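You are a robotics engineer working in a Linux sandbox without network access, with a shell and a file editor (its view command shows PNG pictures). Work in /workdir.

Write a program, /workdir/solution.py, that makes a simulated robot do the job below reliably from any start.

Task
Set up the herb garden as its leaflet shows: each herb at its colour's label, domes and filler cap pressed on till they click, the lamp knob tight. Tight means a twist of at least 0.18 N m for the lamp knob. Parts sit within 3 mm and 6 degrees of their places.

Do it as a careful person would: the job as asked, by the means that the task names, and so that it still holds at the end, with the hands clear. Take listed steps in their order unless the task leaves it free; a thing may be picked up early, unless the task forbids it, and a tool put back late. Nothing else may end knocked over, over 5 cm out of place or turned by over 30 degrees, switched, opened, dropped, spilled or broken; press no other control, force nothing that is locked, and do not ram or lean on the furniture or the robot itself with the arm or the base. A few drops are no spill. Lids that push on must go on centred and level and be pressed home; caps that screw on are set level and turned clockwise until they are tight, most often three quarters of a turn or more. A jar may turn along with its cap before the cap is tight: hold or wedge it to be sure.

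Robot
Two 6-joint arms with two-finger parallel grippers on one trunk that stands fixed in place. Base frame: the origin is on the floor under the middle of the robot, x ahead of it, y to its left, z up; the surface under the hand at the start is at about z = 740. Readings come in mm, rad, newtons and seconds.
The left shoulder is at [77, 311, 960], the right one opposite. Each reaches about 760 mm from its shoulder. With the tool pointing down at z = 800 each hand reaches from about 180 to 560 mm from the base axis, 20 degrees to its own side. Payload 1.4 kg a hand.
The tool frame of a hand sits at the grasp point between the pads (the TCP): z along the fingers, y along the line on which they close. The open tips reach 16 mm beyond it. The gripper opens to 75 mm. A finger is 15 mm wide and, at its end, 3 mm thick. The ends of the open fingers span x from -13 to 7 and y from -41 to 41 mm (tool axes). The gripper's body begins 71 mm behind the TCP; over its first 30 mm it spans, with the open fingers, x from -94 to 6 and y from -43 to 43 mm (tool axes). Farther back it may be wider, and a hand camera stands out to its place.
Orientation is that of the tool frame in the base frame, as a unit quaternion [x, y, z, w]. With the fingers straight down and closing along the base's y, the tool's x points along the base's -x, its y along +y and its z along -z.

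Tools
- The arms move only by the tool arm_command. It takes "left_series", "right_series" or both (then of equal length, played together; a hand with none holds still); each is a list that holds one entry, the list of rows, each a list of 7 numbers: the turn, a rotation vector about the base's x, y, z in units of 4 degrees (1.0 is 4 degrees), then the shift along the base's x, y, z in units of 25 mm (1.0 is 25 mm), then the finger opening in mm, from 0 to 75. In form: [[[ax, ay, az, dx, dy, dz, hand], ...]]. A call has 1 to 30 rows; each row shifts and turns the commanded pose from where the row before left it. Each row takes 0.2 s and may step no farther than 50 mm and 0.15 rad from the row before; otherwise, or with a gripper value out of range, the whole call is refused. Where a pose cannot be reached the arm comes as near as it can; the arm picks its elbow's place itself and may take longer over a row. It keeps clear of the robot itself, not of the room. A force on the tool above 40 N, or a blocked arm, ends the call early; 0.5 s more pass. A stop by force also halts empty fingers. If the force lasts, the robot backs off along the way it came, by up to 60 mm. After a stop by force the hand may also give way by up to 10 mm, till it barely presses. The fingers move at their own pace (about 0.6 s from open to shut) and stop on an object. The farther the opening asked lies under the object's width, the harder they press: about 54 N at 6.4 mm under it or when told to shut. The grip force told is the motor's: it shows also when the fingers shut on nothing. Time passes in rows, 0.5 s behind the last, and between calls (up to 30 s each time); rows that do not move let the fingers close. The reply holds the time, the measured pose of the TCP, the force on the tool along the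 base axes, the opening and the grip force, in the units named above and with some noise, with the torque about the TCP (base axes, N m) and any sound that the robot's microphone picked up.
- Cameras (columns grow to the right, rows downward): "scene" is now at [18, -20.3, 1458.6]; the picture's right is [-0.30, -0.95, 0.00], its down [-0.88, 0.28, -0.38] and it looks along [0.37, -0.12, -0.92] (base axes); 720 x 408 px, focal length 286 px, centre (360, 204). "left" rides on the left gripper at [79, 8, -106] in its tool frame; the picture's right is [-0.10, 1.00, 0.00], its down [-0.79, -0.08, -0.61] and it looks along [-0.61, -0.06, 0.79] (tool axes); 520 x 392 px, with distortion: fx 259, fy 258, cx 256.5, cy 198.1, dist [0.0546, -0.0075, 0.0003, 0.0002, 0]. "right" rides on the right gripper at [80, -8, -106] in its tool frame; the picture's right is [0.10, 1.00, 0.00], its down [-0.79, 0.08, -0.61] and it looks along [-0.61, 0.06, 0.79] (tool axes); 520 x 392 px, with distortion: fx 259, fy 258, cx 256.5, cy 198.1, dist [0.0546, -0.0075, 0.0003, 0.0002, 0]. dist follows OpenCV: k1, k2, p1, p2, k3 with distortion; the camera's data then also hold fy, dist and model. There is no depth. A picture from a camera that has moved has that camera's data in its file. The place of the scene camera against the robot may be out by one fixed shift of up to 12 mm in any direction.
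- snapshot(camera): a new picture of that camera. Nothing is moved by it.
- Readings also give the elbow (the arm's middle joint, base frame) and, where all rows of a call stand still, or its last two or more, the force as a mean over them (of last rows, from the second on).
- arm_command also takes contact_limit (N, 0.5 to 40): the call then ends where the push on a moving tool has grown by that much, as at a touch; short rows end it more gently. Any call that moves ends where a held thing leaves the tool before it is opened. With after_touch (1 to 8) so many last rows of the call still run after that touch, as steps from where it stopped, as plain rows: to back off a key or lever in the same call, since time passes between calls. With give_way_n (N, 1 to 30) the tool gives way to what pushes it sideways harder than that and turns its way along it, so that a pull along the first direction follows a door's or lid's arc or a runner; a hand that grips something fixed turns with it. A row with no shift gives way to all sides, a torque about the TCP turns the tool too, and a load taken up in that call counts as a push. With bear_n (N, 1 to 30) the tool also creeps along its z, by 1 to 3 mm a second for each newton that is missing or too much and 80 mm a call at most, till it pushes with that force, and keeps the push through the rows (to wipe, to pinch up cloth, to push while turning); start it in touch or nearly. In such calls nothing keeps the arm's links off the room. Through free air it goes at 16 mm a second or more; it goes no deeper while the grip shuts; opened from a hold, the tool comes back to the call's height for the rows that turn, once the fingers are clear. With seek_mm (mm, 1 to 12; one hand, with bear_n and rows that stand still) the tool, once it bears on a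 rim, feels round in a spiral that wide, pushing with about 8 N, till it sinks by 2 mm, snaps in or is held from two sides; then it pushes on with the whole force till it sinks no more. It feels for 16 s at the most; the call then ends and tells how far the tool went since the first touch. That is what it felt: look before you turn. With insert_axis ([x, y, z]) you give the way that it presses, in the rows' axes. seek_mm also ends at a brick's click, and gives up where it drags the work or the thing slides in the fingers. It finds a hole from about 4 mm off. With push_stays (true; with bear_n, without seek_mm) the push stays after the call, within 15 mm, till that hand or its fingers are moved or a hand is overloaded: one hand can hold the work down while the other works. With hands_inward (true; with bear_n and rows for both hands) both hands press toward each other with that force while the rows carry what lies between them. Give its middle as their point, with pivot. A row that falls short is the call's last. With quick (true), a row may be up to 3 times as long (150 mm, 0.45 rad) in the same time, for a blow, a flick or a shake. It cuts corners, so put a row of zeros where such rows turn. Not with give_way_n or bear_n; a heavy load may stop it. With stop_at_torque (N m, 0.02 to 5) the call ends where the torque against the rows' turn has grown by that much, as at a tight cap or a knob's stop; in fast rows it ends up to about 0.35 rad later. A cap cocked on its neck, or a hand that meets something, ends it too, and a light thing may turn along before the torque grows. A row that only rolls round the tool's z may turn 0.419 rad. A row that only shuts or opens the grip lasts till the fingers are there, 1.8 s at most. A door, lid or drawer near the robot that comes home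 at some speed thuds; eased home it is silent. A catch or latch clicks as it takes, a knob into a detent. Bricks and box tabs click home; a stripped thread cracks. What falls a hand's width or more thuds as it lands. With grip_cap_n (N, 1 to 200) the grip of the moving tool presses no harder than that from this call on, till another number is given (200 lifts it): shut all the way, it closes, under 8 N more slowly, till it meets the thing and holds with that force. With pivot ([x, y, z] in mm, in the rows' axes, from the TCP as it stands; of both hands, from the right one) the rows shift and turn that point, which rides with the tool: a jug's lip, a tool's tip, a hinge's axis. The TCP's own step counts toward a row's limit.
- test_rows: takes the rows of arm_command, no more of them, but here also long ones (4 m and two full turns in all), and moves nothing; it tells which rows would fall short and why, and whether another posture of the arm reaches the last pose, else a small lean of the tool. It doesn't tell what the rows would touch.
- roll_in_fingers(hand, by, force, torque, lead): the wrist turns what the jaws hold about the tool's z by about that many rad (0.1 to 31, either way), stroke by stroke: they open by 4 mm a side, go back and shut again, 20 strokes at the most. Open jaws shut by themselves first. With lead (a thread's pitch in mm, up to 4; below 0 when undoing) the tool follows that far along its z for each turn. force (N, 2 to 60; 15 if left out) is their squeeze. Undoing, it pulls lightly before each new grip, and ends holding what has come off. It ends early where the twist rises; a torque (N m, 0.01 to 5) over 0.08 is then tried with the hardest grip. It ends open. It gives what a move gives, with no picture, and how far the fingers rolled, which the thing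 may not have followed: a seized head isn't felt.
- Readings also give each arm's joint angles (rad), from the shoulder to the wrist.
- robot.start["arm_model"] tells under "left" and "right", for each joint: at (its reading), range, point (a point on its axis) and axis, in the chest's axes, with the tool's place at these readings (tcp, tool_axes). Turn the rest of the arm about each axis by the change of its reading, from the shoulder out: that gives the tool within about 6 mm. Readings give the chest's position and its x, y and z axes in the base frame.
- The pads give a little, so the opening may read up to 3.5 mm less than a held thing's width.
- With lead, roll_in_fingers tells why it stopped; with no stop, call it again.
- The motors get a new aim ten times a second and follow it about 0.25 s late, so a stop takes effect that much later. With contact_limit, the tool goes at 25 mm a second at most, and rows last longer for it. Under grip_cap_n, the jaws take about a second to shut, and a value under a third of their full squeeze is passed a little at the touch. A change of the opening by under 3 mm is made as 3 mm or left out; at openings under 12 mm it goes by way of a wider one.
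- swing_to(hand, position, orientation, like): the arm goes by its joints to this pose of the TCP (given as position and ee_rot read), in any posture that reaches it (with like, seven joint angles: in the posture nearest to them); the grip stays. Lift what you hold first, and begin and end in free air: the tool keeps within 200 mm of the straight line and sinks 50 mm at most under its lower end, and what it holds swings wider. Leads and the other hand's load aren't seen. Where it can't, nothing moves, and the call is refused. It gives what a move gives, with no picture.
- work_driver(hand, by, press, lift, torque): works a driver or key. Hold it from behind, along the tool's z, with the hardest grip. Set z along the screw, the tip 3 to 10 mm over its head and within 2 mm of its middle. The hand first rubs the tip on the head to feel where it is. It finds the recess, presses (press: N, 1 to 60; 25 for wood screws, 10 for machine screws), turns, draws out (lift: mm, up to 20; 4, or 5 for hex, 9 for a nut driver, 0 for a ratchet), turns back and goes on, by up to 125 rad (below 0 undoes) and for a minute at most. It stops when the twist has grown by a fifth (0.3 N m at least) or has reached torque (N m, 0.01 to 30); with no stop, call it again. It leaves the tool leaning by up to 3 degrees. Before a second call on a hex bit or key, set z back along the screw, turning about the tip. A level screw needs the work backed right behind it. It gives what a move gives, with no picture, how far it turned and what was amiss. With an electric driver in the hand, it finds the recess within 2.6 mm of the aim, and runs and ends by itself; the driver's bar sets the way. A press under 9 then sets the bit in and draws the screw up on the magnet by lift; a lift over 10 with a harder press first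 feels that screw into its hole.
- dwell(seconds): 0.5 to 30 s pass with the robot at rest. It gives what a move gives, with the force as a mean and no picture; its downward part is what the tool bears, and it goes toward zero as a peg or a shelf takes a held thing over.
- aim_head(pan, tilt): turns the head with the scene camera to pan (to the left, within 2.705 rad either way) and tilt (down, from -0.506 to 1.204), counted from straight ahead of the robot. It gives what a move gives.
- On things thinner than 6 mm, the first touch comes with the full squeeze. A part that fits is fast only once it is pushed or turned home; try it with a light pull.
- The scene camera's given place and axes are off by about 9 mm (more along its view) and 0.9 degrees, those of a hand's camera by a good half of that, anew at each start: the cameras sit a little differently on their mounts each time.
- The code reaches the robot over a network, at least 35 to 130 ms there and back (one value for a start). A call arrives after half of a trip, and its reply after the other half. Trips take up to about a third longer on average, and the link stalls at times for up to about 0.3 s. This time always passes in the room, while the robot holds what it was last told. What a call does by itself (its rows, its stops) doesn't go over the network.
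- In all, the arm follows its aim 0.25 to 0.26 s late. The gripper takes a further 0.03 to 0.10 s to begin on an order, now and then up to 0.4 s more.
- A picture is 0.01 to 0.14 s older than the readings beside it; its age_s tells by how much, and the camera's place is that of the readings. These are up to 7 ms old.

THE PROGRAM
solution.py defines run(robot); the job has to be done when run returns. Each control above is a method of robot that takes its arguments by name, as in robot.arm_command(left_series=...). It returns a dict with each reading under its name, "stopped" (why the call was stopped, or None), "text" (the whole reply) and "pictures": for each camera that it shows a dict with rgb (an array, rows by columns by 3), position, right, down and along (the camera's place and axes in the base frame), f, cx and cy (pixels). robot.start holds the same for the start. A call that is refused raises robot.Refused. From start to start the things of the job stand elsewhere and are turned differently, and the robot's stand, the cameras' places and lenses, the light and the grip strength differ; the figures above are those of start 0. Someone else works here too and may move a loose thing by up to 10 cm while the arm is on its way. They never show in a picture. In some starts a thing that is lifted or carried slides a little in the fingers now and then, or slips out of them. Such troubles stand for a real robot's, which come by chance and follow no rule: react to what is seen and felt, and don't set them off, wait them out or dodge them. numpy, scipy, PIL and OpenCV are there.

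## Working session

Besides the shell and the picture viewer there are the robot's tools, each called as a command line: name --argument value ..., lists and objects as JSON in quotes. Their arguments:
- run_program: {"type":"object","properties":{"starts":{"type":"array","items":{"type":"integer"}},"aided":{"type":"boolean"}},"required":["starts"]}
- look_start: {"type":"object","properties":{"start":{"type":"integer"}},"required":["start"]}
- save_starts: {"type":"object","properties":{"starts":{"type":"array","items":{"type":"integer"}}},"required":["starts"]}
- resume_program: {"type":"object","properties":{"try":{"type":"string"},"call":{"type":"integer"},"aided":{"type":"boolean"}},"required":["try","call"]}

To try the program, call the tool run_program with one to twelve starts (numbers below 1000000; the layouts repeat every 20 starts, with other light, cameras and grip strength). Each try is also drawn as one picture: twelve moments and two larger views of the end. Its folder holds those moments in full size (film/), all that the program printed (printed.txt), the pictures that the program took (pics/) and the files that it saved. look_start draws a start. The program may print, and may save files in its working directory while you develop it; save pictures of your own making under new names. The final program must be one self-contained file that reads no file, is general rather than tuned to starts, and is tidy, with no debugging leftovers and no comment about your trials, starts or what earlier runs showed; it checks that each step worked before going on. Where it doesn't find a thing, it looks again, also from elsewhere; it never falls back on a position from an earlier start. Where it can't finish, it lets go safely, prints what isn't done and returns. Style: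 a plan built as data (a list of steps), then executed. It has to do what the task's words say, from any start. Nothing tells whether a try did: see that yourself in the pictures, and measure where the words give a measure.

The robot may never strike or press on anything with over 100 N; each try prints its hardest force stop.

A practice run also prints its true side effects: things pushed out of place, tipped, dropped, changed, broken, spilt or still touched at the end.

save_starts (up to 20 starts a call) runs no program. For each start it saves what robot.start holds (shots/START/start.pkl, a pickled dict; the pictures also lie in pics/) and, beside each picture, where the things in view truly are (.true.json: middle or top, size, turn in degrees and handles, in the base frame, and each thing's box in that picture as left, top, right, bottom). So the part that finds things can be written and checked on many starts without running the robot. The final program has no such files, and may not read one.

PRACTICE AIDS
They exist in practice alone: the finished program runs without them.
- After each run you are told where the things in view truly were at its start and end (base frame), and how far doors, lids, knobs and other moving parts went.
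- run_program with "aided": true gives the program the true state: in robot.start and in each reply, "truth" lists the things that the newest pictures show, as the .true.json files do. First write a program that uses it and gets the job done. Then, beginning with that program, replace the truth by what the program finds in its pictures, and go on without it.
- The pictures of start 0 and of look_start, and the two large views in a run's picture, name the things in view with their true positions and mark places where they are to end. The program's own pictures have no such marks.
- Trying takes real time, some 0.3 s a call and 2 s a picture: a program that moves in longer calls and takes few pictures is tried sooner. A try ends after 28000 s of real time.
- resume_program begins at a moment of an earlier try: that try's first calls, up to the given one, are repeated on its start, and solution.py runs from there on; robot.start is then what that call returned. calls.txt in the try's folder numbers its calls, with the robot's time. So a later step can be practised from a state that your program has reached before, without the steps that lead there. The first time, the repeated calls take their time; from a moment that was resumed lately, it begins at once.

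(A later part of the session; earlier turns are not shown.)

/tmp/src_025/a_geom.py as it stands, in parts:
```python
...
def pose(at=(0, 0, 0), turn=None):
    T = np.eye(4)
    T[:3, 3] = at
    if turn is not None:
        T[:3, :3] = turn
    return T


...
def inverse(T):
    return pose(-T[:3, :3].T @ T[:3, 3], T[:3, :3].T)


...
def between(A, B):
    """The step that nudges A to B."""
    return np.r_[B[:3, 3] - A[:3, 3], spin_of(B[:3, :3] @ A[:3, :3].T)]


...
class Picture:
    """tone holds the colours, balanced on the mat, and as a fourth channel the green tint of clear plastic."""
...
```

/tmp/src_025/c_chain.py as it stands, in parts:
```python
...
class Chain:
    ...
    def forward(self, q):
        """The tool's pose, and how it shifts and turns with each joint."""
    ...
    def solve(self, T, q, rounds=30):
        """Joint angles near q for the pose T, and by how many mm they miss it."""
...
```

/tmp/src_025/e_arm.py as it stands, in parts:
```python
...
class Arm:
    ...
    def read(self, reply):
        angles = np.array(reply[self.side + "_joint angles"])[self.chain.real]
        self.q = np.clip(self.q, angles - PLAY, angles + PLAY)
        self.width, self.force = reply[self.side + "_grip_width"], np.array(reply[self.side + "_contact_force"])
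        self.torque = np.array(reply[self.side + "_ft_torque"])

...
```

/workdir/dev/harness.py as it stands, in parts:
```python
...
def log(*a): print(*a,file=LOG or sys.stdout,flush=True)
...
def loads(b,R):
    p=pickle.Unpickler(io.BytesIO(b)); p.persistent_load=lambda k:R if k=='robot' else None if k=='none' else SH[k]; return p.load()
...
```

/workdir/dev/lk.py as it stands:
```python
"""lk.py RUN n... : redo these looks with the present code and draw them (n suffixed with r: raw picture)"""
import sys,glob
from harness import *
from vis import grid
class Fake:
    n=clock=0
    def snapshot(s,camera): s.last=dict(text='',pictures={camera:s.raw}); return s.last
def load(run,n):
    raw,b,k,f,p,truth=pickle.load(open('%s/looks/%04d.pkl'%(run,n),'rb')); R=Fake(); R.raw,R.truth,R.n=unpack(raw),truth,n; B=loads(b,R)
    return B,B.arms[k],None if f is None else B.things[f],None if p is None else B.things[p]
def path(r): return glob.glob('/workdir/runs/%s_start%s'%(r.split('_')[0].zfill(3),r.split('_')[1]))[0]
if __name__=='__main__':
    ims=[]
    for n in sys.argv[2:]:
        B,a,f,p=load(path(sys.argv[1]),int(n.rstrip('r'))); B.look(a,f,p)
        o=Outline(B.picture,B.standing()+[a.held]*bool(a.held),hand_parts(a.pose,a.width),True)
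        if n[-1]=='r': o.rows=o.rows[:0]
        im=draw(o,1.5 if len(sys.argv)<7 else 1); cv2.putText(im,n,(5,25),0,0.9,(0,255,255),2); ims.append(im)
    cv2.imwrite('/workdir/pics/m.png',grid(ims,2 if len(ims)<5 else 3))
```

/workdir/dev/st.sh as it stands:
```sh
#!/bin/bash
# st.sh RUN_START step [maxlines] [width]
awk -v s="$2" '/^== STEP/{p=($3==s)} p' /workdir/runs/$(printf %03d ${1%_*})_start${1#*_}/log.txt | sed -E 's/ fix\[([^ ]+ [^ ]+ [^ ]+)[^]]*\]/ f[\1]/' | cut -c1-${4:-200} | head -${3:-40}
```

```bash
cd /workdir; dev/st.sh 25_7 21 60 200; dev/st.sh 25_7 22 50 200
```

```text
== STEP 21 call 622 lamp onto the mast
625 890s take r tcp[552 -281 813] y1 t9 f[0.6 0.3 1.3] w28.1 0.91 | lamp 0.94/427 d[-0.3 0.4 -0.2]
630 895s take r tcp[552 -278 781] y1 t9 f[0 0.8 -0.3] w28.1 0.96 | lamp 0.95/439 d[0.4 -0.4 -0]
632 897s take r tcp[554 -279 782] y0 t9 f[0.5 -0.3 0.6] w11.3 0.97 | lamp 0.97/331 d[-0.2 -0.2 0]
  STOP 634 stopped in row 12 (right hand): the held thing left the tool; the commanded pose is now the measured one
P lamp onto the mast: the lamp has slipped out of the fingers
638 908s glance r tcp[525 -205 897] y42 t5 f[0 0.8 0.6] w75.1 0.78
P  glance [528 -204.5 778.3] [1.24, 1.24, 1.23, 0.4, 0.39]
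640 913s glance r tcp[533 -217 842] y-20 t2 f[0.5 0.1 0.4] w75.1 1.00
P  second 1.2 [504.3 -218 748.6] 1
642 916s take r tcp[515 -218 804] y1 t9 f[-0.3 -0.9 0.4] w27.0 0.96 | lamp 0.94/431 d[0.1 0.1 -0.2]
646 920s take r tcp[512 -218 779] y1 t9 f[-0.1 0.2 0.1] w27.0 0.95 | lamp 0.93/456 d[-0.1 -0.5 -0.1]
649 922s take r tcp[514 -219 779] y0 t9 f[0.4 0.3 0.4] w27.0 0.96 | lamp 0.94/460 d[-0.2 -0.2 -0.1]
651 924s take r tcp[515 -219 779] y0 t9 f[-0.4 0.3 -0.4] w11.6 0.97 | lamp 0.97/329 d[0.2 0.5 0]
654 932s insert r tcp[405 -32 986] y2 t11 f[-0.8 0 0.3] w11.6 0.85 | tank 0.77/108 d[0.5 -0.8 -0.2] | lamp 0.97/268 rel[-0.7 1.6 206.6]
657 935s insert r tcp[406 -33 943] y1 t9 f[-0.6 0.2 -0.1] w11.6 0.89 | tank 0.68/87 d[0.1 -0.4 -0.1] | lamp 0.93/275 rel[-1.2 -0.2 163.9]
660 937s insert r tcp[407 -34 948] y1 t9 f[0.4 0.1 0.2] w11.6 0.90 | tank 0.79/113 d[0.6 0.1 -0.8] | lamp 0.96/258 rel[-0.9 -0.5 169.6]
663 940s insert r tcp[408 -33 949] y0 t9 f[-0.4 -0.2 -0.5] w11.6 0.90 | tank 0.73/111 d[1 -0.1 -0.9] | lamp 0.96/256 rel[-0.3 0.4 169.8]
665 942s insert r tcp[408 -33 942] y-1 t10 f[0.2 0.2 0.7] w11.6 0.91 | tank 0.73/85 d[-0.5 0 0.8] | lamp 0.92/286 rel[0.6 1.4 162.8]
669 945s insert r tcp[410 -33 948] y-0 t9 f[-0.4 -0.3 -0.8] w11.6 0.88 | tank 0.66/113 d[0.9 0 -1.1] | lamp 0.96/258 rel[1 0.1 169.2]
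671 948s insert r tcp[411 -35 945] y-1 t10 f[0.1 0.4 0.8] w11.6 0.87 | tank 0.64/114 d[-0.7 0 0.8] | lamp 0.96/257 rel[2.9 -1.4 165.9]
675 951s insert r tcp[405 -34 947] y-0 t9 f[0.1 -0.1 -0.2] w11.6 0.87 | tank 0.66/82 d[-0.2 0 0.5] | lamp 0.96/278 rel[-3.1 -0.4 168.5]
678 953s insert r tcp[406 -34 947] y-0 t9 f[0 0 -0.3] w11.6 0.86 | tank 0.64/82 d[-0.3 0.1 0.3] | lamp 0.90/288 rel[-1.5 -0.5 168.2]
680 955s insert r tcp[406 -32 940] y0 t10 f[0.5 -0.6 0.3] w11.6 0.87 | tank 0.62/87 d[-1 0.3 0.5] | lamp 0.94/269 rel[-0.9 0.9 161]
682 957s insert r tcp[408 -32 926] y1 t10 f[0.1 0.3 -0.2] w11.6 0.87 | tank 0.65/103 d[0.2 0.1 0.5] | lamp 0.94/254 rel[0.9 0.8 147.5]
686 962s fit_in r tcp[410 -33 955] y1 t10 f[-0.9 0.6 0.3] w22.6 0.92 | tank 0.68/53 d[-0.6 -0.1 -0.1] | lamp 0.92/363 rel[-0.4 0.4 143.8]
P  placed lamp 0.92 363 [0.9 0.4 0.6 0.1 -0.5 -0.3]
== STEP 22 call 686 knob onto its screw
689 973s take l tcp[578 196 800] y0 t25 f[0.2 -0.5 1.5] w40.6 0.85 | knob 0.86/87 d[0.3 0.2 0]
693 977s take l tcp[570 197 766] y0 t23 f[-0.1 0.1 0.3] w40.6 0.86 | knob 0.87/88 d[0.1 0.3 0]
696 979s take l tcp[575 196 769] y-0 t24 f[-0.1 0.3 -0.2] w40.6 0.85 | knob 0.83/90 d[0 0.2 0]
698 981s take l tcp[575 196 769] y-0 t24 f[0.1 -0.1 0.2] w24.9 0.89 | knob 0.94/62 d[0.3 -0.1 0]
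701 989s insert l tcp[469 -27 970] y-30 t27 f[0.2 0.1 -1.2] w24.9 0.77 | lamp 0.83/331 d[1.1 0.7 -0.5] | knob 0.91/68 rel[79.6 0.7 201]
704 992s insert l tcp[471 -28 949] y-31 t26 f[-0.3 -0.5 0.2] w24.9 0.82 | lamp 0.75/379 d[-0.3 0.4 -0] | knob 0.90/68 rel[81.1 -0.4 179.6]
707 994s insert l tcp[471 -28 949] y-31 t26 f[-0.1 -0.1 0.5] w24.9 0.80 | lamp 0.72/378 d[0 0.1 0.1] | knob 0.91/68 rel[81.5 -0.4 179.4]
710 996s insert l tcp[471 -28 949] y-31 t26 f[0.1 -0.3 0.4] w24.9 0.83 | lamp 0.74/380 d[-0.3 0 -0] | knob 0.93/68 rel[81.2 -0.4 179.7]
712 998s insert l tcp[473 -29 948] y-31 t28 f[-0.9 0.4 0] w24.9 0.84 | lamp 0.74/380 d[1.4 -0.8 -0.1] | knob 0.90/68 rel[83.4 -1.8 178.9]
716 1002s insert l tcp[475 -28 946] y-31 t24 f[0.4 -0.4 -0.8] w24.9 0.79 | lamp 0.75/378 d[-1.2 0.5 0.1] | knob 0.87/68 rel[84.4 -0.4 176.9]
719 1004s insert l tcp[474 -28 942] y-31 t25 f[0.4 0.4 0.7] w24.9 0.84 | lamp 0.75/384 d[-0.2 0.1 0.1] | knob 0.90/65 rel[84.2 0 172.8]
722 1007s insert l tcp[474 -28 942] y-31 t25 f[0 0 -0.8] w24.9 0.83 | lamp 0.74/382 d[-0.3 0.1 0] | knob 0.78/65 rel[83.8 0.3 173.1]
P knob onto its screw: the left hand does not get to the lamp
725 1015s put_down l tcp[623 265 782] y-0 t24 f[0 -1.3 1.5] w24.9 0.83 | knob 0.98/68 rel[240.5 291.7 12.3]
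727 1017s put_down l tcp[627 266 769] y-0 t24 f[0.1 0.7 0.2] w24.9 0.82 | knob 0.95/58 rel[245 292.8 0]
729 1018s put_down l tcp[627 266 769] y-0 t25 f[0.2 0.5 0.4] w24.9 0.81 | knob 0.93/62 rel[244.9 293.2 -0.2]
733 1023s put_down l tcp[622 266 789] y-0 t24 f[-0.3 0 -0.7] w36.0 0.87 | knob 0.89/79 d[0 0.1 0]
735 1025s take l tcp[624 266 795] y0 t24 f[0.4 0.1 0.9] w40.9 0.86 | knob 0.89/80 d[-0.4 0.2 0]
740 1030s take l tcp[624 266 766] y0 t24 f[-0.1 0 -0.1] w40.9 0.87 | knob 0.91/83 d[0.2 0.1 0]
743 1032s take l tcp[623 266 766] y-0 t24 f[0.1 -0.1 -0.2] w40.9 0.83 | knob 0.83/87 d[0 0.1 0]
746 1034s take l tcp[623 266 766] y-0 t24 f[0 -0.6 0.5] w40.9 0.83 | knob 0.85/88 d[-0.1 0.1 0]
748 1036s take l tcp[623 267 766] y0 t24 f[-0.5 -0.6 -0.5] w25.2 0.85 | knob 0.90/68 d[0.1 -0.5 0]
751 1044s insert l tcp[465 -27 964] y-15 t25 f[0.3 -0.3 0.8] w25.2 0.89 | lamp 0.86/355 d[0.1 -0.3 -0] | knob 0.98/68 rel[78.6 2 198.5]
754 1046s insert l tcp[467 -28 945] y-15 t25 f[-0.5 0.2 -1.2] w25.2 0.88 | lamp 0.80/390 d[0 0.2 0] | knob 0.88/68 rel[80.7 1.2 179.6]
757 1049s insert l tcp[467 -27 945] y-15 t25 f[0 0.1 -0.1] w25.2 0.87 | lamp 0.79/392 d[0 0.1 -0.1] | knob 0.86/68 rel[80.6 1.3 179.5]
760 1051s insert l tcp[467 -27 945] y-15 t25 f[0 0.1 -0.1] w25.2 0.87 | lamp 0.79/394 d[0 0.1 -0] | knob 0.87/68 rel[80.6 1.4 179.5]
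762 1052s insert l tcp[468 -28 945] y-15 t26 f[0 0.4 0.3] w25.2 0.87 | lamp 0.79/389 d[0.2 -0.2 0] | knob 0.81/68 rel[81.6 1 179.2]
766 1056s insert l tcp[469 -28 938] y-15 t25 f[0.3 0.2 -0.6] w25.2 0.85 | lamp 0.76/376 d[-0.4 0 -0] | knob 0.75/67 rel[83.2 0.5 172.8]
769 1059s insert l tcp[470 -28 938] y-15 t25 f[-0.4 -0.5 -0.9] w25.2 0.87 | lamp 0.75/379 d[0.4 0.1 0] | knob 0.75/67 rel[83.9 0.7 172.6]
772 1062s insert l tcp[470 -28 938] y-15 t25 f[0.1 -0.1 0.7] w25.2 0.87 | lamp 0.76/378 d[0 0.1 0] | knob 0.73/67 rel[83.9 0.7 172.4]
P knob onto its screw: the left hand does not get to the lamp
775 1070s put_down l tcp[323 -188 770] y-30 t23 f[-0.3 0.6 -3.2] w25.2 0.81 | knob 0.79/62 rel[-68.5 -157.2 3.7]
777 1071s put_down l tcp[324 -188 766] y-30 t23 f[0.3 0 1.1] w25.2 0.77 | knob 0.65/65 rel[-67.8 -157.1 -0]
779 1073s put_down l tcp[325 -190 766] y-30 t23 f[0 -0.4 -0.4] w25.2 0.79 | knob 0.70/64 rel[-66.7 -159.5 0.3]
783 1078s put_down l tcp[324 -187 787] y-30 t23 f[0.3 0.4 -1] w36.2 0.80 | knob 0.81/85 d[0.4 0 0]
787 1092s take r tcp[328 -199 800] y15 t18 f[0.3 -1.5 1.4] w40.6 0.90 | knob 0.81/84 d[0.3 -0.1 0]
791 1096s take r tcp[329 -197 770] y15 t18 f[-0.3 -1.3 -0.6] w40.6 0.90 | knob 0.79/91 d[0 -0.7 0]
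793 1098s take r tcp[329 -197 770] y15 t18 f[0.1 -0.3 0.3] w24.6 0.94 | knob 0.96/66 d[0.1 -0.4 0]
796 1106s insert r tcp[475 -30 978] y15 t20 f[0.1 0 -0.7] w24.6 0.89 | lamp 0.87/248 d[0.3 -0.9 0.4] | knob 0.89/72 rel[85.4 2.5 207.9]
799 1109s insert r tcp[474 -32 953] y15 t19 f[0.9 0.6 1.1] w24.6 0.85 | lamp 0.80/334 d[0.2 -0.1 -0.1] | knob 0.90/72 rel[84.1 0.7 182.8]
802 1112s insert r tcp[476 -32 957] y15 t20 f[-0.2 0.1 -0.5] w24.6 0.88 | lamp 0.83/326 d[-0.1 -0.2 -0] | knob 0.93/72 rel[85.8 0.8 187.3]
805 1114s insert r tcp[473 -34 953] y15 t19 f[-0.2 -0.1 -0.8] w24.6 0.87 | lamp 0.82/338 d[-0.2 0.2 0.1] | knob 0.91/72 rel[82.3 -0.9 183.5]
807 1115s insert r tcp[474 -32 949] y15 t20 f[0.2 0.2 0.6] w24.6 0.87 | lamp 0.79/342 d[0.2 -0.1 0] | knob 0.90/72 rel[83.7 0.6 178.7]
811 1119s insert r tcp[476 -33 962] y15 t19 f[0.3 -0.3 0.3] w24.6 0.84 | lamp 0.83/304 d[0 0 -0] | knob 0.91/72 rel[85.7 0.2 192.6]
814 1121s insert r tcp[476 -33 955] y15 t19 f[-0.4 -0.1 -0.6] w24.6 0.88 | lamp 0.82/328 d[0 0.1 -0] | knob 0.91/72 rel[86.1 0.2 184.6]
816 1123s insert r tcp[475 -33 944] y15 t19 f[0.2 0 0.5] w24.6 0.87 | lamp 0.79/337 d[-0.2 0.1 0] | knob 0.87/72 rel[85.2 0.1 174.5]
820 1127s fit_in r tcp[476 -32 966] y15 t19 f[-0.1 0.3 0.5] w35.7 0.88 | lamp 0.80/260 d[0 -0.1 0.1] | knob 0.81/85 rel[83.6 -0.3 173.4]
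P  placed knob 0.81 85 [-0.1 -0.3 -0.2 -0.6 1.7 -0.1]
```

```bash
cd /workdir; cat > dev/t37.py <<'E'
from lk import *
np.set_printoptions(precision=3,suppress=True,linewidth=200)
def show(r,ns):
    print(r)
    for n in ns:
        try: B,a,f,p=load(path(r),n)
        except Exception as e: continue
        qa,m=a.ideal.solve(a.aim,a.q)
        print(n,a.side[0],'q',a.q,'aim-q',(1000*(qa-a.q)).round(0),'lead',(1000*a.lead[a.way,range(6)]).round(0),'way',a.way,'F',a.force)
    print(' low',a.chain.low,'high',a.chain.high); print((1000*a.lead).round(0))
if __name__=='__main__':
    show('25_7',[701,704,707,710,712,716,719,722,754,757,760,766,769,772])
    show('25_7',[1003,1006,1009,1012,1017,1020,1023,1058,1060,1064,1066])
    show('25_0',[830,833,836,839,844,847,850])
E
cd dev; python t37.py
```

```text
25_7
701 l q [0.686 0.8   0.756 1.11  1.615 0.105] aim-q [  3.  15. -62.  37.   2. -14.] lead [  6.  -1.  -5.  11.   2. -11.] way [ 1 -1  1 -1 -1 -1] F [ 7.1 -5.8  2.5]
704 l q [0.683 0.825 0.792 1.073 1.607 0.094] aim-q [ -6.  52. -82.  56.   2. -11.] lead [ -4.  34. -31.  25.   2. -11.] way [-1  1 -1  1 -1 -1] F [-3.8  1.4 -0.9]
707 l q [0.683 0.821 0.803 1.063 1.609 0.093] aim-q [ -8.  49. -76.  57.  10. -13.] lead [ -5.  37. -31.  27.   9. -12.] way [-1  1 -1  1  1 -1] F [-3.3  2.6 -1. ]
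710 l q [0.683 0.821 0.803 1.065 1.609 0.093] aim-q [ -8.  49. -74.  54.  11. -12.] lead [ -5.  37. -31.  27.   9. -12.] way [-1  1 -1  1  1 -1] F [-2.1  2.2 -0.2]
712 l q [0.683 0.795 0.86  1.007 1.613 0.091] aim-q [ -8.  63. -46.  51.   8. -10.] lead [ -5.  37.  -5.   9.   9. -12.] way [-1  1  1 -1  1 -1] F [ 0.2 -0.8  5.8]
716 l q [0.677 0.889 0.681 1.143 1.605 0.091] aim-q [ -6.  60. -97.  63.   1. -12.] lead [ -5.  37. -31.  27.   2. -12.] way [-1  1 -1  1 -1 -1] F [-3.7  2.1 -0.8]
719 l q [0.68  0.844 0.787 1.066 1.611 0.093] aim-q [   5.   48. -100.   76.    2.  -12.] lead [  6.  37. -31.  27.   2. -12.] way [ 1  1 -1  1 -1 -1] F [-3.8  2.5 -2.2]
722 l q [0.68  0.844 0.782 1.072 1.611 0.094] aim-q [  6.  -2. -73.  57.   1.  -1.] lead [  6.  -3. -31.  28.   2.  -2.] way [ 1 -1 -1  1 -1  1] F [ 6.3 -2.9 -2.6]
754 l q [0.704 0.859 0.74  1.14  1.733 0.367] aim-q [ -7.  47. -63.  45.   1.  -3.] lead [ -6.  39. -31.  29.   2.  -3.] way [-1  1 -1  1 -1  1] F [-6.6  4.7 -1.5]
757 l q [0.704 0.859 0.74  1.14  1.733 0.367] aim-q [ -8.  52. -75.  52.   2.  -3.] lead [ -6.  39. -31.  29.   2.  -3.] way [-1  1 -1  1 -1  1] F [-4.4  3.1 -0.8]
760 l q [0.704 0.859 0.74  1.14  1.733 0.367] aim-q [ -8.  52. -75.  51.   1. -13.] lead [ -6.  39. -31.  29.   2. -12.] way [-1  1 -1  1 -1 -1] F [-3.6  2.8 -0.7]
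766 l q [0.704 0.872 0.742 1.126 1.735 0.367] aim-q [ -8.  52. -99.  73.  -0. -14.] lead [ -6.  39. -31.  29.   2. -12.] way [-1  1 -1  1 -1 -1] F [-3.8  3.  -1.8]
769 l q [0.702 0.873 0.738 1.127 1.736 0.365] aim-q [ -5.  41. -77.  62.  -2. -13.] lead [ -6.  39. -31.  29.   2. -12.] way [-1  1 -1  1 -1 -1] F [-3.9  2.4 -2.9]
772 l q [0.702 0.868 0.752 1.117 1.736 0.365] aim-q [ -7.  48. -99.  76.  -1. -14.] lead [ -6.  39. -31.  29.   2. -12.] way [-1  1 -1  1 -1 -1] F [-1.2  1.3 -1.3]
 low [-2.583 -1.536  0.035 -1.536  0.035 -2.059] high [3.019 2.059 3.054 1.536 3.107 2.059]
[[ -1.  18. -18.  18.   6.  -7.]
 [  5.  39.  -5.  29.   9.  -3.]
 [ -6.  -3. -31.   7.   2. -12.]]
25_7
1003 r q [ 1.031  0.408  1.953  0.717  1.655 -0.487] aim-q [ 21.  50.  16. -50.  38.  -7.] lead [ 11.  34.   8.  -2.  17. -15.] way [ 1  1  1 -1  1 -1] F [ 0.2 -0.5  1.6]
1006 r q [ 0.988  0.523  1.951  0.602  1.651 -0.525] aim-q [ 21.  45.  10. -44.  41.   7.] lead [11. 34.  8. -2. 17.  0.] way [ 1  1  1 -1  1  1] F [-1.2 -2.5  1.2]
1009 r q [ 0.988  0.523  1.951  0.606  1.655 -0.525] aim-q [ 23.  42.  13. -51.  39.   8.] lead [11. 34.  8. -2. 17.  0.] way [ 1  1  1 -1  1  1] F [-1.  -0.7  0.9]
1012 r q [ 0.988  0.523  1.951  0.609  1.653 -0.525] aim-q [ 23.  40.  15. -57.  39.   6.] lead [11. 34.  8. -2. 17.  0.] way [ 1  1  1 -1  1  1] F [-0.9 -0.8 -0.6]
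1017 r q [ 0.986  0.519  1.944  0.607  1.655 -0.525] aim-q [ 24.  48.  17. -51.  37.   7.] lead [11. 34.  8. -2. 17.  0.] way [ 1  1  1 -1  1  1] F [ 0.3 -0.4  1.8]
1020 r q [ 0.986  0.519  1.946  0.606  1.653 -0.527] aim-q [ 24.  45.  18. -53.  40.   9.] lead [11. 34.  8. -2. 17.  0.] way [ 1  1  1 -1  1  1] F [-0.6 -0.3  1.4]
1023 r q [ 0.988  0.519  1.953  0.607  1.653 -0.527] aim-q [ 22.  42.  16. -56.  38.   6.] lead [11. 34.  8. -2. 17.  0.] way [ 1  1  1 -1  1  1] F [-0.2  0.4  0.3]
1058 r q [ 0.915  0.559  1.847  0.668  1.625 -0.607] aim-q [ -20.   49.   -9. -198.  151.  -45.] lead [  3.  34.  -5.  -2.  17. -15.] way [-1  1 -1 -1  1 -1] F [-12.4  -2.5   2.7]
1060 r q [ 0.875  0.598  1.782  0.691  1.631 -0.654] aim-q [ -28.   39.   -7. -222.  149.  -52.] lead [  3.  34.  -5.  -2.  17. -15.] way [-1  1 -1 -1  1 -1] F [-11.4  -0.8   1.2]
1064 r q [ 0.791  0.673  1.616  0.754  1.641 -0.74 ] aim-q [ -32.   48.   -2. -271.  140.  -63.] lead [  3.  34.  -5.  -2.  17. -15.] way [-1  1 -1 -1  1 -1] F [-15.8  -2.4   5. ]
1066 r q [ 0.746  0.725  1.506  0.794  1.655 -0.787] aim-q [ -29.   54.   -1. -283.  121.  -58.] lead [  3.  34.  -5.  -2.  17. -15.] way [-1  1 -1 -1  1 -1] F [-15.3  -2.8   6.4]
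 low [-2.583 -1.536  0.035 -1.536  0.035 -2.059] high [3.019 2.059 3.054 1.536 3.107 2.059]
[[  7.  16.   1.   3.  13.  -8.]
 [ 11.  34.   8.   7.  17.   0.]
 [  3.  -2.  -5.  -2.   9. -15.]]
25_0
830 r q [ 1.017  0.395  1.93   0.757  1.7   -0.59 ] aim-q [ 11.  76. -10.  -9.  30.   5.] lead [11. 42. -9.  3. 27.  0.] way [ 1  1  1 -1  1  1] F [ 0.  -0.4  0.9]
833 r q [ 0.974  0.514  1.941  0.604  1.7   -0.632] aim-q [ -0.  79. -34.  -0.  27.  -7.] lead [ -1.  42. -27.   1.  27.  -8.] way [-1  1 -1 -1  1 -1] F [-0.4 -2.2  0.1]
836 r q [ 0.977  0.516  1.934  0.597  1.7   -0.628] aim-q [  9.  78. -32.   1.  30.   1.] lead [ 10.  42. -29.  -0.  28.   1.] way [ 1  1 -1 -1  1  1] F [-0.3 -1.1 -0.1]
839 r q [ 0.979  0.516  1.936  0.593  1.702 -0.627] aim-q [ 10.  78. -35.   5.  29.   2.] lead [ 10.  42. -30.   3.  28.   2.] way [ 1  1 -1 -1  1  1] F [-0.1 -0.2  0.6]
844 r q [ 0.979  0.516  1.936  0.599  1.703 -0.628] aim-q [  6.  77. -33.  -2.  25. -12.] lead [  8.  42. -30.  -2.  26. -12.] way [ 1  1 -1 -1  1 -1] F [-0.7 -1.8  0.7]
847 r q [ 0.978  0.516  1.932  0.595  1.698 -0.625] aim-q [ -1.  78. -31.   2.  29.  -3.] lead [ -1.  42. -30.   0.  26.  -3.] way [-1  1 -1 -1  1  1] F [-0.8 -1.6  0.8]
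850 r q [ 0.976  0.516  1.93   0.597  1.7   -0.632] aim-q [  9.  78. -30.   0.  28.  -6.] lead [  8.  42. -30.  -1.  27.  -7.] way [ 1  1 -1 -1  1 -1] F [-2.4 -2.9  0.7]
 low [-2.583 -1.536  0.035 -1.536  0.035 -2.059] high [3.019 2.059 3.054 1.536 3.107 2.059]
[[  4.  18. -18.   3.  18.  -4.]
 [  8.  42.  -5.   6.  27.  -2.]
 [  0.  -6. -30.  -1.   9.  -7.]]
```

```bash
cd /workdir; cat > dev/t38.py <<'E'
from lk import *
import re
def table(r):
    out=[]; P=path(r); L=open(P+'/log.txt').read().split('\n'); fn={int(l.split()[0]):l.split()[2] for l in L if re.match(r'\d+ \d+s',l)}
    stops=[(int(l.split()[1]),l) for l in L if 'STOP' in l]
    st=pickle.load(open(P+'/start.pkl','rb'))
    M={s:inverse(pose(st[s+'_position'],Rotation.from_quat(st[s+'_ee_rot']).as_matrix()))@Picture(st['pictures'][s]).told for s in('left','right')}
    for n in sorted(fn):
        raw,b,k,f,p,truth=pickle.load(open('%s/looks/%04d.pkl'%(P,n),'rb')); B=loads(b,Fake()); a=B.arms[k]
        axes=np.array([raw['right'],raw['down'],raw['along']],float).T
        told=pose(raw['position'],Rotation.from_matrix(axes).as_matrix())@inverse(M[a.side])
        out.append(dict(n=n,fn=fn[n],side=a.side,q=a.q,aim=a.aim,way=a.way,lead=a.lead.copy(),told=told,held=a.held and a.held.name,w=a.width,ideal=a.ideal,F=a.force))
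    return out,stops
if __name__=='__main__':
    pickle.dump({s:table('25_%d'%s) for s in(0,2,4,5,6,7,8,9,10,11,12,13)},open('/tmp/t38.pkl','wb'))
E
cd dev; time python t38.py; cat > t39.py <<'E'
from lk import *
T=pickle.load(open('/tmp/t38.pkl','rb'))
np.set_printoptions(precision=1,suppress=True,linewidth=200)
out,stops=T[int(sys.argv[1])]
for n,l in stops: print(l[:170])
last=-99
for e in out:
    if e['side'][0]==sys.argv[2] and (e['n']>last+int(sys.argv[3])):
        last=e['n']; I=e['ideal'].forward(e['q'])[0]
        print(e['n'],e['fn'][:6],I[:3,3].round(),'told-ideal',between(I,e['told'])*D,'aim-told',between(e['told'],e['aim'])*D)
E
python t39.py 0 r 14
```

```text
  STOP 785 stopped in row 3 (right hand): the torque grew by the amount asked; the commanded pose is now the measured one
  STOP 814 stopped in row 4 (right hand): the torque grew by the amount asked; the commanded pose is now the measured one
  STOP 825 stopped in row 3 (right hand): the torque grew by the amount asked; the commanded pose is now the measured one
32 take [391. -47. 799.] told-ideal [-1.1  0.5 -0.7 -0.1  0.   0.1] aim-told [ 2.7  3.4 -0.8 -0.1 -0.3 -0.1]
63 put_do [574. -38. 838.] told-ideal [-1.   0.8 -1.  -0.2  0.1  0.1] aim-told [ 3.7  0.7  1.6  0.1 -0.8 -0.4]
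142 take [576. -38. 811.] told-ideal [-1.1  0.9 -1.  -0.2  0.1  0.1] aim-told [-0.2 -0.7 -5.4 -0.4  0.1 -0.3]
159 insert [402. -39. 842.] told-ideal [-0.7  0.   0.3 -0.1 -0.   0.1] aim-told [ 2.9  1.3  8.1  1.  -1.3 -0.2]
312 take [420. 110. 836.] told-ideal [-1.3  0.3 -0.6 -0.1 -0.   0.1] aim-told [-2.4 -0.7 -3.4 -0.5  0.3  0.5]
327 insert [432. -92. 837.] told-ideal [-1.4  0.9 -0.9 -0.1  0.1  0.2] aim-told [-3.2 -1.6 -8.9 -0.2  1.1  0.5]
404 take [ 436. -216.  811.] told-ideal [-0.4  1.  -0.2 -0.  -0.   0.2] aim-told [ 3.  -0.7 -1.1 -0.2 -0.5 -0.2]
419 insert [433. -93. 851.] told-ideal [-0.6  1.2  0.5 -0.  -0.1  0.2] aim-told [-0.   1.6  7.9  0.9 -0.5  0. ]
435 press [440. -90. 872.] told-ideal [ 0.5 -0.8  0.4 -0.1 -0.1 -0.1] aim-told [ 2.7 -2.2  6.5  0.3 -0.9 -0. ]
450 take [ 357. -220.  772.] told-ideal [-0.  -0.4 -0.2 -0.1 -0.   0. ] aim-told [-1.5 -2.  -1.5 -0.1  0.5 -0.2]
466 insert [430.  12. 841.] told-ideal [-0.8  0.9  0.  -0.  -0.1  0.1] aim-told [-0.8 -2.  -5.  -0.4  0.6 -0.1]
486 take [ 358. -296.  816.] told-ideal [-0.4 -0.4  0.3  0.  -0.  -0.1] aim-told [ 0.6 -2.   0.8  0.3 -0.2  0.1]
502 insert [373. -93. 842.] told-ideal [-0.8  0.4 -0.6 -0.1  0.   0.1] aim-told [-1.  -2.7 -6.5 -0.2  0.3  0.2]
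521 take [ 437. -297.  813.] told-ideal [-0.4 -0.9 -0.4 -0.   0.1 -0.1] aim-told [ 2.3 -2.5 -0.5  0.3  0.1  0. ]
536 insert [370.   9. 842.] told-ideal [-0.  -0.2  0.  -0.   0.  -0. ] aim-told [ 0.6 -4.8 -8.6 -0.2  0.8 -0.5]
586 take [ 549. -282.  810.] told-ideal [-0.5  1.8 -0.5 -0.   0.1  0.1] aim-told [ 0.1 -0.5 -4.2 -0.1  0.3 -0.1]
601 insert [412. -40. 947.] told-ideal [ 0.3 -0.5  0.4 -0.  -0.  -0.1] aim-told [ 0.6 -2.6  8.4  1.  -0.6 -0. ]
673 screw [480. -41. 970.] told-ideal [-1.   0.3  0.3  0.1 -0.1  0.1] aim-told [ 1.   0.5 -2.4  0.1  0.5  0.6]
691 screw [480. -38. 942.] told-ideal [-0.5  1.3 -0.1 -0.1  0.   0.1] aim-told [-0.4 -0.3 -3.3 -0.   0.4 -0.1]
707 screw [480. -36. 939.] told-ideal [-0.5  0.6  0.5 -0.1 -0.   0.1] aim-told [-0.5 -1.3 -3.3 -0.3  0.5  0.1]
725 screw [480. -34. 937.] told-ideal [-0.4  1.3  0.9 -0.  -0.1  0.2] aim-told [ 0.2 -2.  -3.2 -0.6  0.3  0.3]
744 screw [482. -42. 936.] told-ideal [-1.7  0.2  0.1  0.   0.   0.1] aim-told [ 2.5  2.  -4.   0.2  0.7  0.5]
759 screw [481. -42. 935.] told-ideal [-0.7 -1.2 -0.5  0.   0.  -0. ] aim-told [ 4.2 -0.7 -5.8 -0.   1.  -0.1]
776 screw [478. -35. 934.] told-ideal [-0.   0.6 -0.1 -0.1  0.   0.1] aim-told [ 0.1 -2.9 -6.7 -1.3  0.6  0.3]
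791 screw [480. -43. 934.] told-ideal [-1.3  0.   0.7  0.  -0.1  0.1] aim-told [  1.5  -1.6 -17.3  -2.1   1.3   0.1]
807 screw [482. -43. 938.] told-ideal [-0.4 -0.9  0.2  0.1 -0.1 -0. ] aim-told [  3.6  -1.  -14.6  -1.2   1.3   0.3]
823 screw [481. -41. 930.] told-ideal [-1.1 -0.2  0.7  0.1 -0.1  0. ] aim-told [  1.5  -0.2 -15.6  -2.4   0.8   0.6]
839 push_t [289. -45. 801.] told-ideal [-1.5  0.   0.   0.1 -0.   0.1] aim-told [  2.5  -1.  -17.1  -3.3   0.2   0.2]
855 push_t [289. -46. 801.] told-ideal [-0.3 -1.4 -0.4 -0.  -0.  -0.1] aim-told [  5.9   0.2 -17.2  -3.    0.    0.7]
872 push_t [289. -46. 803.] told-ideal [-1.  -1.  -0.8 -0.   0.  -0.1] aim-told [  3.8  -1.6 -16.9  -3.1   0.4   0.5]
888 push_t [286. -50. 798.] told-ideal [-1.2 -0.4  0.   0.  -0.1  0.1] aim-told [  1.9  -2.2 -18.   -3.1   0.3   0.9]
real	0m3.323s
user	0m1.910s
sys	0m0.570s
```

```bash
cd /workdir/dev; cat > t40.py <<'E'
from lk import *
T=pickle.load(open('/tmp/t38.pkl','rb'))
np.set_printoptions(precision=1,suppress=True,linewidth=200)
for s in (0,2,4,8,10,12):
    out,stops=T[s]; ns=[n for n,_ in stops]; print('start',s,ns)
    E=[e for e in out if e['fn']=='screw']; d=lambda e:between(e['told'],e['aim'])*D
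    lo=0
    for n in ns+[9999]:
        seg=[d(e) for e in E if lo+2<e['n']<n]
        if seg: print('   mean',np.mean(seg[-8:],0),len(seg))
        for e in E:
            if e['n']==n+2: print(' after stop',n,d(e))
        lo=n
E
python t40.py
```

```text
start 0 [785, 814, 825]
   mean [ 3.7 -0.2 -4.9 -0.2  0.7  0.1] 28
 after stop 785 [  0.7  -0.5 -11.3  -1.    1.7   0.1]
   mean [  2.3  -1.1 -15.6  -1.3   1.2   0.2] 6
 after stop 814 [  2.3   0.  -13.   -1.9   1.    0.2]
   mean [  2.1   0.  -16.3  -2.3   0.6   0.7] 2
 after stop 825 [  1.7  -0.3 -16.8  -2.3   0.7   0.8]
start 2 [750, 760]
   mean [-0.2 -2.7 -5.  -0.1  0.5 -0. ] 24
 after stop 750 [-1.3 -0.7 -8.  -0.8  1.   0.2]
   mean [-2.1 -0.4 -5.3 -1.2 -0.8  0.8] 2
 after stop 760 [-3.6  0.5 -8.7 -1.6  0.2  0.7]
start 4 [737, 797, 808]
   mean [ 0.9 -1.3 -0.7  0.   0.2  0.1] 17
 after stop 737 [-1.1 -1.1 -8.1 -0.6  0.8  0.3]
   mean [ 1.  -3.3 -8.7 -0.6  0.8  0.5] 15
 after stop 797 [-0.1 -0.9 -8.5 -1.4  0.9  0.1]
   mean [-0.4 -0.6 -4.7 -1.6 -1.   0.4] 2
 after stop 808 [ -1.9   0.2 -11.8  -1.9   0.6   0.4]
start 8 [720, 728]
   mean [ 1.3 -0.7 -2.1  0.1  0.3  0. ] 25
 after stop 720 [ 0.3  1.5 -2.6 -0.1  0.4  0.1]
   mean [-0.2  3.6 -7.5 -0.7  0.1  0.9] 1
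 after stop 728 [ 0.3  3.3 -6.2 -0.8  0.5  0.4]
start 10 [740, 751]
   mean [ 0.2  2.8 -0.5 -0.1  0.4  0.1] 25
 after stop 740 [-0.3  3.5 -2.6 -0.6  0.9  0.4]
   mean [-2.1  2.9 -1.8 -1.4 -0.4  0.9] 2
 after stop 751 [-0.4  3.6 -8.8 -1.8  0.6  0.1]
start 12 [725, 732]
   mean [-1.3  0.1 -1.8 -0.1  0.3  0. ] 23
 after stop 725 [-2.2  3.7 -0.9 -0.2  0.   0.2]
   mean [-1.5  2.5 -8.5 -0.3 -0.1  0.5] 1
 after stop 732 [-1.7  1.9 -6.2 -0.3  0.3  0. ]
```

```bash
cd /workdir/dev; python t39.py 7 l 22; python t39.py 7 l 0 | awk '$1>=700 && $1<=775'
```

```text
  STOP 634 stopped in row 12 (right hand): the held thing left the tool; the commanded pose is now the measured one
  STOP 990 stopped in row 5 (right hand): the torque grew by the amount asked; the commanded pose is now the measured one
  STOP 998 stopped in row 16 (right hand): the torque grew by the amount asked; the commanded pose is now the measured one
45 take [496. -35. 828.] told-ideal [-0.1 -0.8  0.5 -0.1  0.1 -0.1] aim-told [-2.  -2.4 -4.3  0.2  0.4 -0.7]
81 take [510. 191. 818.] told-ideal [-0.8 -0.4 -0.   0.   0.1 -0.1] aim-told [ 3.5 -2.  -3.5  0.3 -0.   0.1]
107 fit_in [395. -60. 814.] told-ideal [ 0.7  0.9  0.8 -0.1  0.   0.1] aim-told [ 3.8 -1.6 10.7 -0.7 -1.1  0.1]
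131 insert [388. -15. 797.] told-ideal [ 1.   1.5 -0.1  0.   0.1  0.1] aim-told [ 0.5  1.3 -5.6  0.4  0.4 -0.1]
180 take [582. 263. 806.] told-ideal [-0.5 -1.  -0.3  0.   0.2 -0.1] aim-told [-1.  -0.3 -4.3  0.3  0.2  0.2]
205 press [355. -39. 850.] told-ideal [-0.2  0.1 -0.9  0.1  0.1 -0.1] aim-told [-2.4  1.4 -6.4  0.8  0.1 -0.6]
228 take [429. 191. 805.] told-ideal [ 0.2  0.7 -0.4 -0.   0.1  0. ] aim-told [ 0.2  1.5 -2.8  0.2  0.4 -0.2]
252 insert [425.  20. 889.] told-ideal [-0.5 -0.6 -0.1  0.   0.  -0.2] aim-told [ 0.6 -3.1 -0.8  0.6  0.2 -0.1]
277 take [357. 264. 804.] told-ideal [ 0.2 -0.1  0.2 -0.   0.  -0.1] aim-told [-3.6 -1.9 -1.5  0.1  1.2 -0.2]
303 fit_in [360. -83. 856.] told-ideal [-0.1 -0.3  0.4 -0.1  0.  -0.1] aim-told [ 2.  -3.4 11.6 -0.8 -1.1 -0.4]
329 fit_in [366.  14. 854.] told-ideal [ 0.  -0.   0.9 -0.  -0.1 -0. ] aim-told [ 3.6 -3.2 10.9 -0.6 -1.  -0. ]
361 take [356. 115. 838.] told-ideal [ 0.1  0.1 -0.1  0.1 -0.  -0.1] aim-told [ 3.2 -3.5  0.3  0.3 -0.3 -0.1]
386 fit_in [426.  21. 862.] told-ideal [ 0.3  1.   0.8 -0.   0.   0. ] aim-told [ 4.4 -1.6 10.3 -0.6 -1.1  0. ]
412 take [474. 118. 812.] told-ideal [-0.6  0.1 -0.9  0.1  0.2 -0. ] aim-told [ 1.  -2.7 -1.7  0.4 -0.  -0.3]
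586 take [565. 124. 879.] told-ideal [-0.3 -0.6 -0.   0.   0.1 -0.1] aim-told [ 4.2 -1.2 -2.6  0.4 -0.1  0.1]
610 insert [473. -34. 878.] told-ideal [ 0.1  0.7  0.1 -0.   0.   0. ] aim-told [-14.7  11.3 -33.1   3.3   5.6   0.1]
689 take [581. 193. 801.] told-ideal [-0.5 -0.6 -0.3 -0.   0.1 -0.1] aim-told [ 2.1 -2.6 -2.9  0.8  0.7 -0.2]
712 insert [473. -32. 951.] told-ideal [ 1.2  1.6  0.5 -0.1  0.   0.2] aim-told [ -0.7   5.8 -21.3   3.    2.6  -0. ]
735 take [627. 263. 796.] told-ideal [-0.4 -0.3  0.2  0.   0.1 -0.1] aim-told [ 0.3 -1.1 -7.7  0.7  1.7 -0.3]
760 insert [466. -30. 948.] told-ideal [ 1.   1.4 -0.3 -0.   0.   0.2] aim-told [ 2.3  2.1 -6.4  1.4  1.1 -0.4]
783 put_do [ 321. -190.  793.] told-ideal [ 1.5  0.8  1.  -0.1  0.1  0.2] aim-told [ 4.6 -3.2 12.4 -0.2 -0.3 -0.1]
701 insert [468. -31. 974.] told-ideal [-0.1  0.2  0.5 -0.   0.  -0.1] aim-told [ 1.  -1.9  8.7  0.1 -0.8 -0.7]
704 insert [470. -31. 952.] told-ideal [ 1.1  1.4 -0.2 -0.   0.1  0.2] aim-told [ 2.6  1.  -4.3  1.3  0.8 -0.3]
707 insert [471. -31. 952.] told-ideal [ 1.2  1.5  0.4 -0.   0.1  0.1] aim-told [ 2.8  3.5 -5.6  1.8  0.8 -0.1]
710 insert [470. -31. 951.] told-ideal [ 1.7  1.4  0.5 -0.1  0.   0.1] aim-told [ 2.8  3.7 -5.9  1.9  0.8  0. ]
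712 insert [473. -32. 951.] told-ideal [ 1.2  1.6  0.5 -0.1  0.   0.2] aim-told [ -0.7   5.8 -21.3   3.    2.6  -0. ]
716 insert [474. -31. 950.] told-ideal [ 0.5  0.8 -0.2  0.   0.1  0. ] aim-told [ 2.8  1.5 -4.7  1.1  0.9 -0.3]
719 insert [473. -31. 945.] told-ideal [-0.6 -0.6  0.4 -0.   0.1 -0.2] aim-told [-0.7 -0.7  1.3  1.2  0.8 -0.7]
722 insert [473. -31. 946.] told-ideal [-0.7 -1.   0.6 -0.1  0.1 -0. ] aim-told [-1.3 -1.  19.6 -0.4 -0.9 -0.3]
725 put_do [627. 263. 783.] told-ideal [-0.4  1.1 -0.4 -0.   0.2  0.1] aim-told [ 1.9  2.2 -4.4  0.3  1.1  0.1]
727 put_do [631. 264. 771.] told-ideal [-0.4  2.2 -0.3 -0.   0.1  0.2] aim-told [ 2.7  2.5 -4.4  0.7  0.6  0.5]
729 put_do [631. 264. 770.] told-ideal [-0.2 -0.4  0.3  0.1  0.1 -0.1] aim-told [-2.5 -1.3 -5.7  0.7  1.8  0. ]
733 put_do [626. 264. 790.] told-ideal [-0.2 -0.4  0.4 -0.   0.1 -0.1] aim-told [ 7.  -1.6 13.9  0.5 -0.7 -0.1]
735 take [627. 263. 796.] told-ideal [-0.4 -0.3  0.2  0.   0.1 -0.1] aim-told [ 0.3 -1.1 -7.7  0.7  1.7 -0.3]
740 take [628. 263. 767.] told-ideal [-0.4 -0.1 -0.   0.   0.1 -0.1] aim-told [-0.9 -1.1 -5.6  0.7  1.7 -0.3]
743 take [627. 263. 767.] told-ideal [-0.1 -0.1 -0.4 -0.   0.1 -0. ] aim-told [-0.4 -2.  -5.4  0.4  1.3 -0.2]
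746 take [627. 264. 767.] told-ideal [ 0.1  2.   0.2 -0.   0.1  0.2] aim-told [-1.4  2.9 -8.   0.7  1.7  0.3]
748 take [628. 265. 767.] told-ideal [-0.5  1.2 -0.5 -0.   0.1  0.1] aim-told [-1.4  2.4 -7.9  0.6  1.6  0.3]
751 insert [463. -29. 965.] told-ideal [-0.  -0.5  1.2 -0.1 -0.1 -0. ] aim-told [ 2.2 -0.7 -3.7  1.1  0.5 -0.1]
754 insert [466. -30. 948.] told-ideal [ 0.9  1.2 -0.4 -0.   0.1  0.1] aim-told [ 1.7  1.7 -6.6  1.2  1.1  0.1]
757 insert [466. -30. 948.] told-ideal [ 0.9  1.3 -0.3 -0.   0.   0.2] aim-told [ 2.3  1.9 -6.4  1.2  1.2  0.2]
760 insert [466. -30. 948.] told-ideal [ 1.   1.4 -0.3 -0.   0.   0.2] aim-told [ 2.3  2.1 -6.4  1.4  1.1 -0.4]
762 insert [467. -31. 947.] told-ideal [ 1.   1.7  0.8 -0.   0.   0.2] aim-told [ 2.5  1.6 -1.5  0.6  0.2 -0.4]
766 insert [468. -32. 942.] told-ideal [ 1.   1.7 -0.2  0.1  0.1  0.2] aim-told [ 1.8  2.4 -0.6  1.2  1.  -0.4]
769 insert [470. -31. 942.] told-ideal [ 0.2  1.1 -0.9  0.1  0.2  0.1] aim-told [ 0.6  2.1  0.2  1.   0.9 -0.5]
772 insert [469. -31. 941.] told-ideal [0.4 1.4 0.  0.  0.1 0.1] aim-told [ 1.5  2.4  1.1  1.2  1.  -0.4]
775 put_do [ 320. -191.  775.] told-ideal [-1.1 -0.3 -0.1 -0.   0.1 -0.1] aim-told [ 1.1  0.2 -3.9  1.1  0.2 -0.2]
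```

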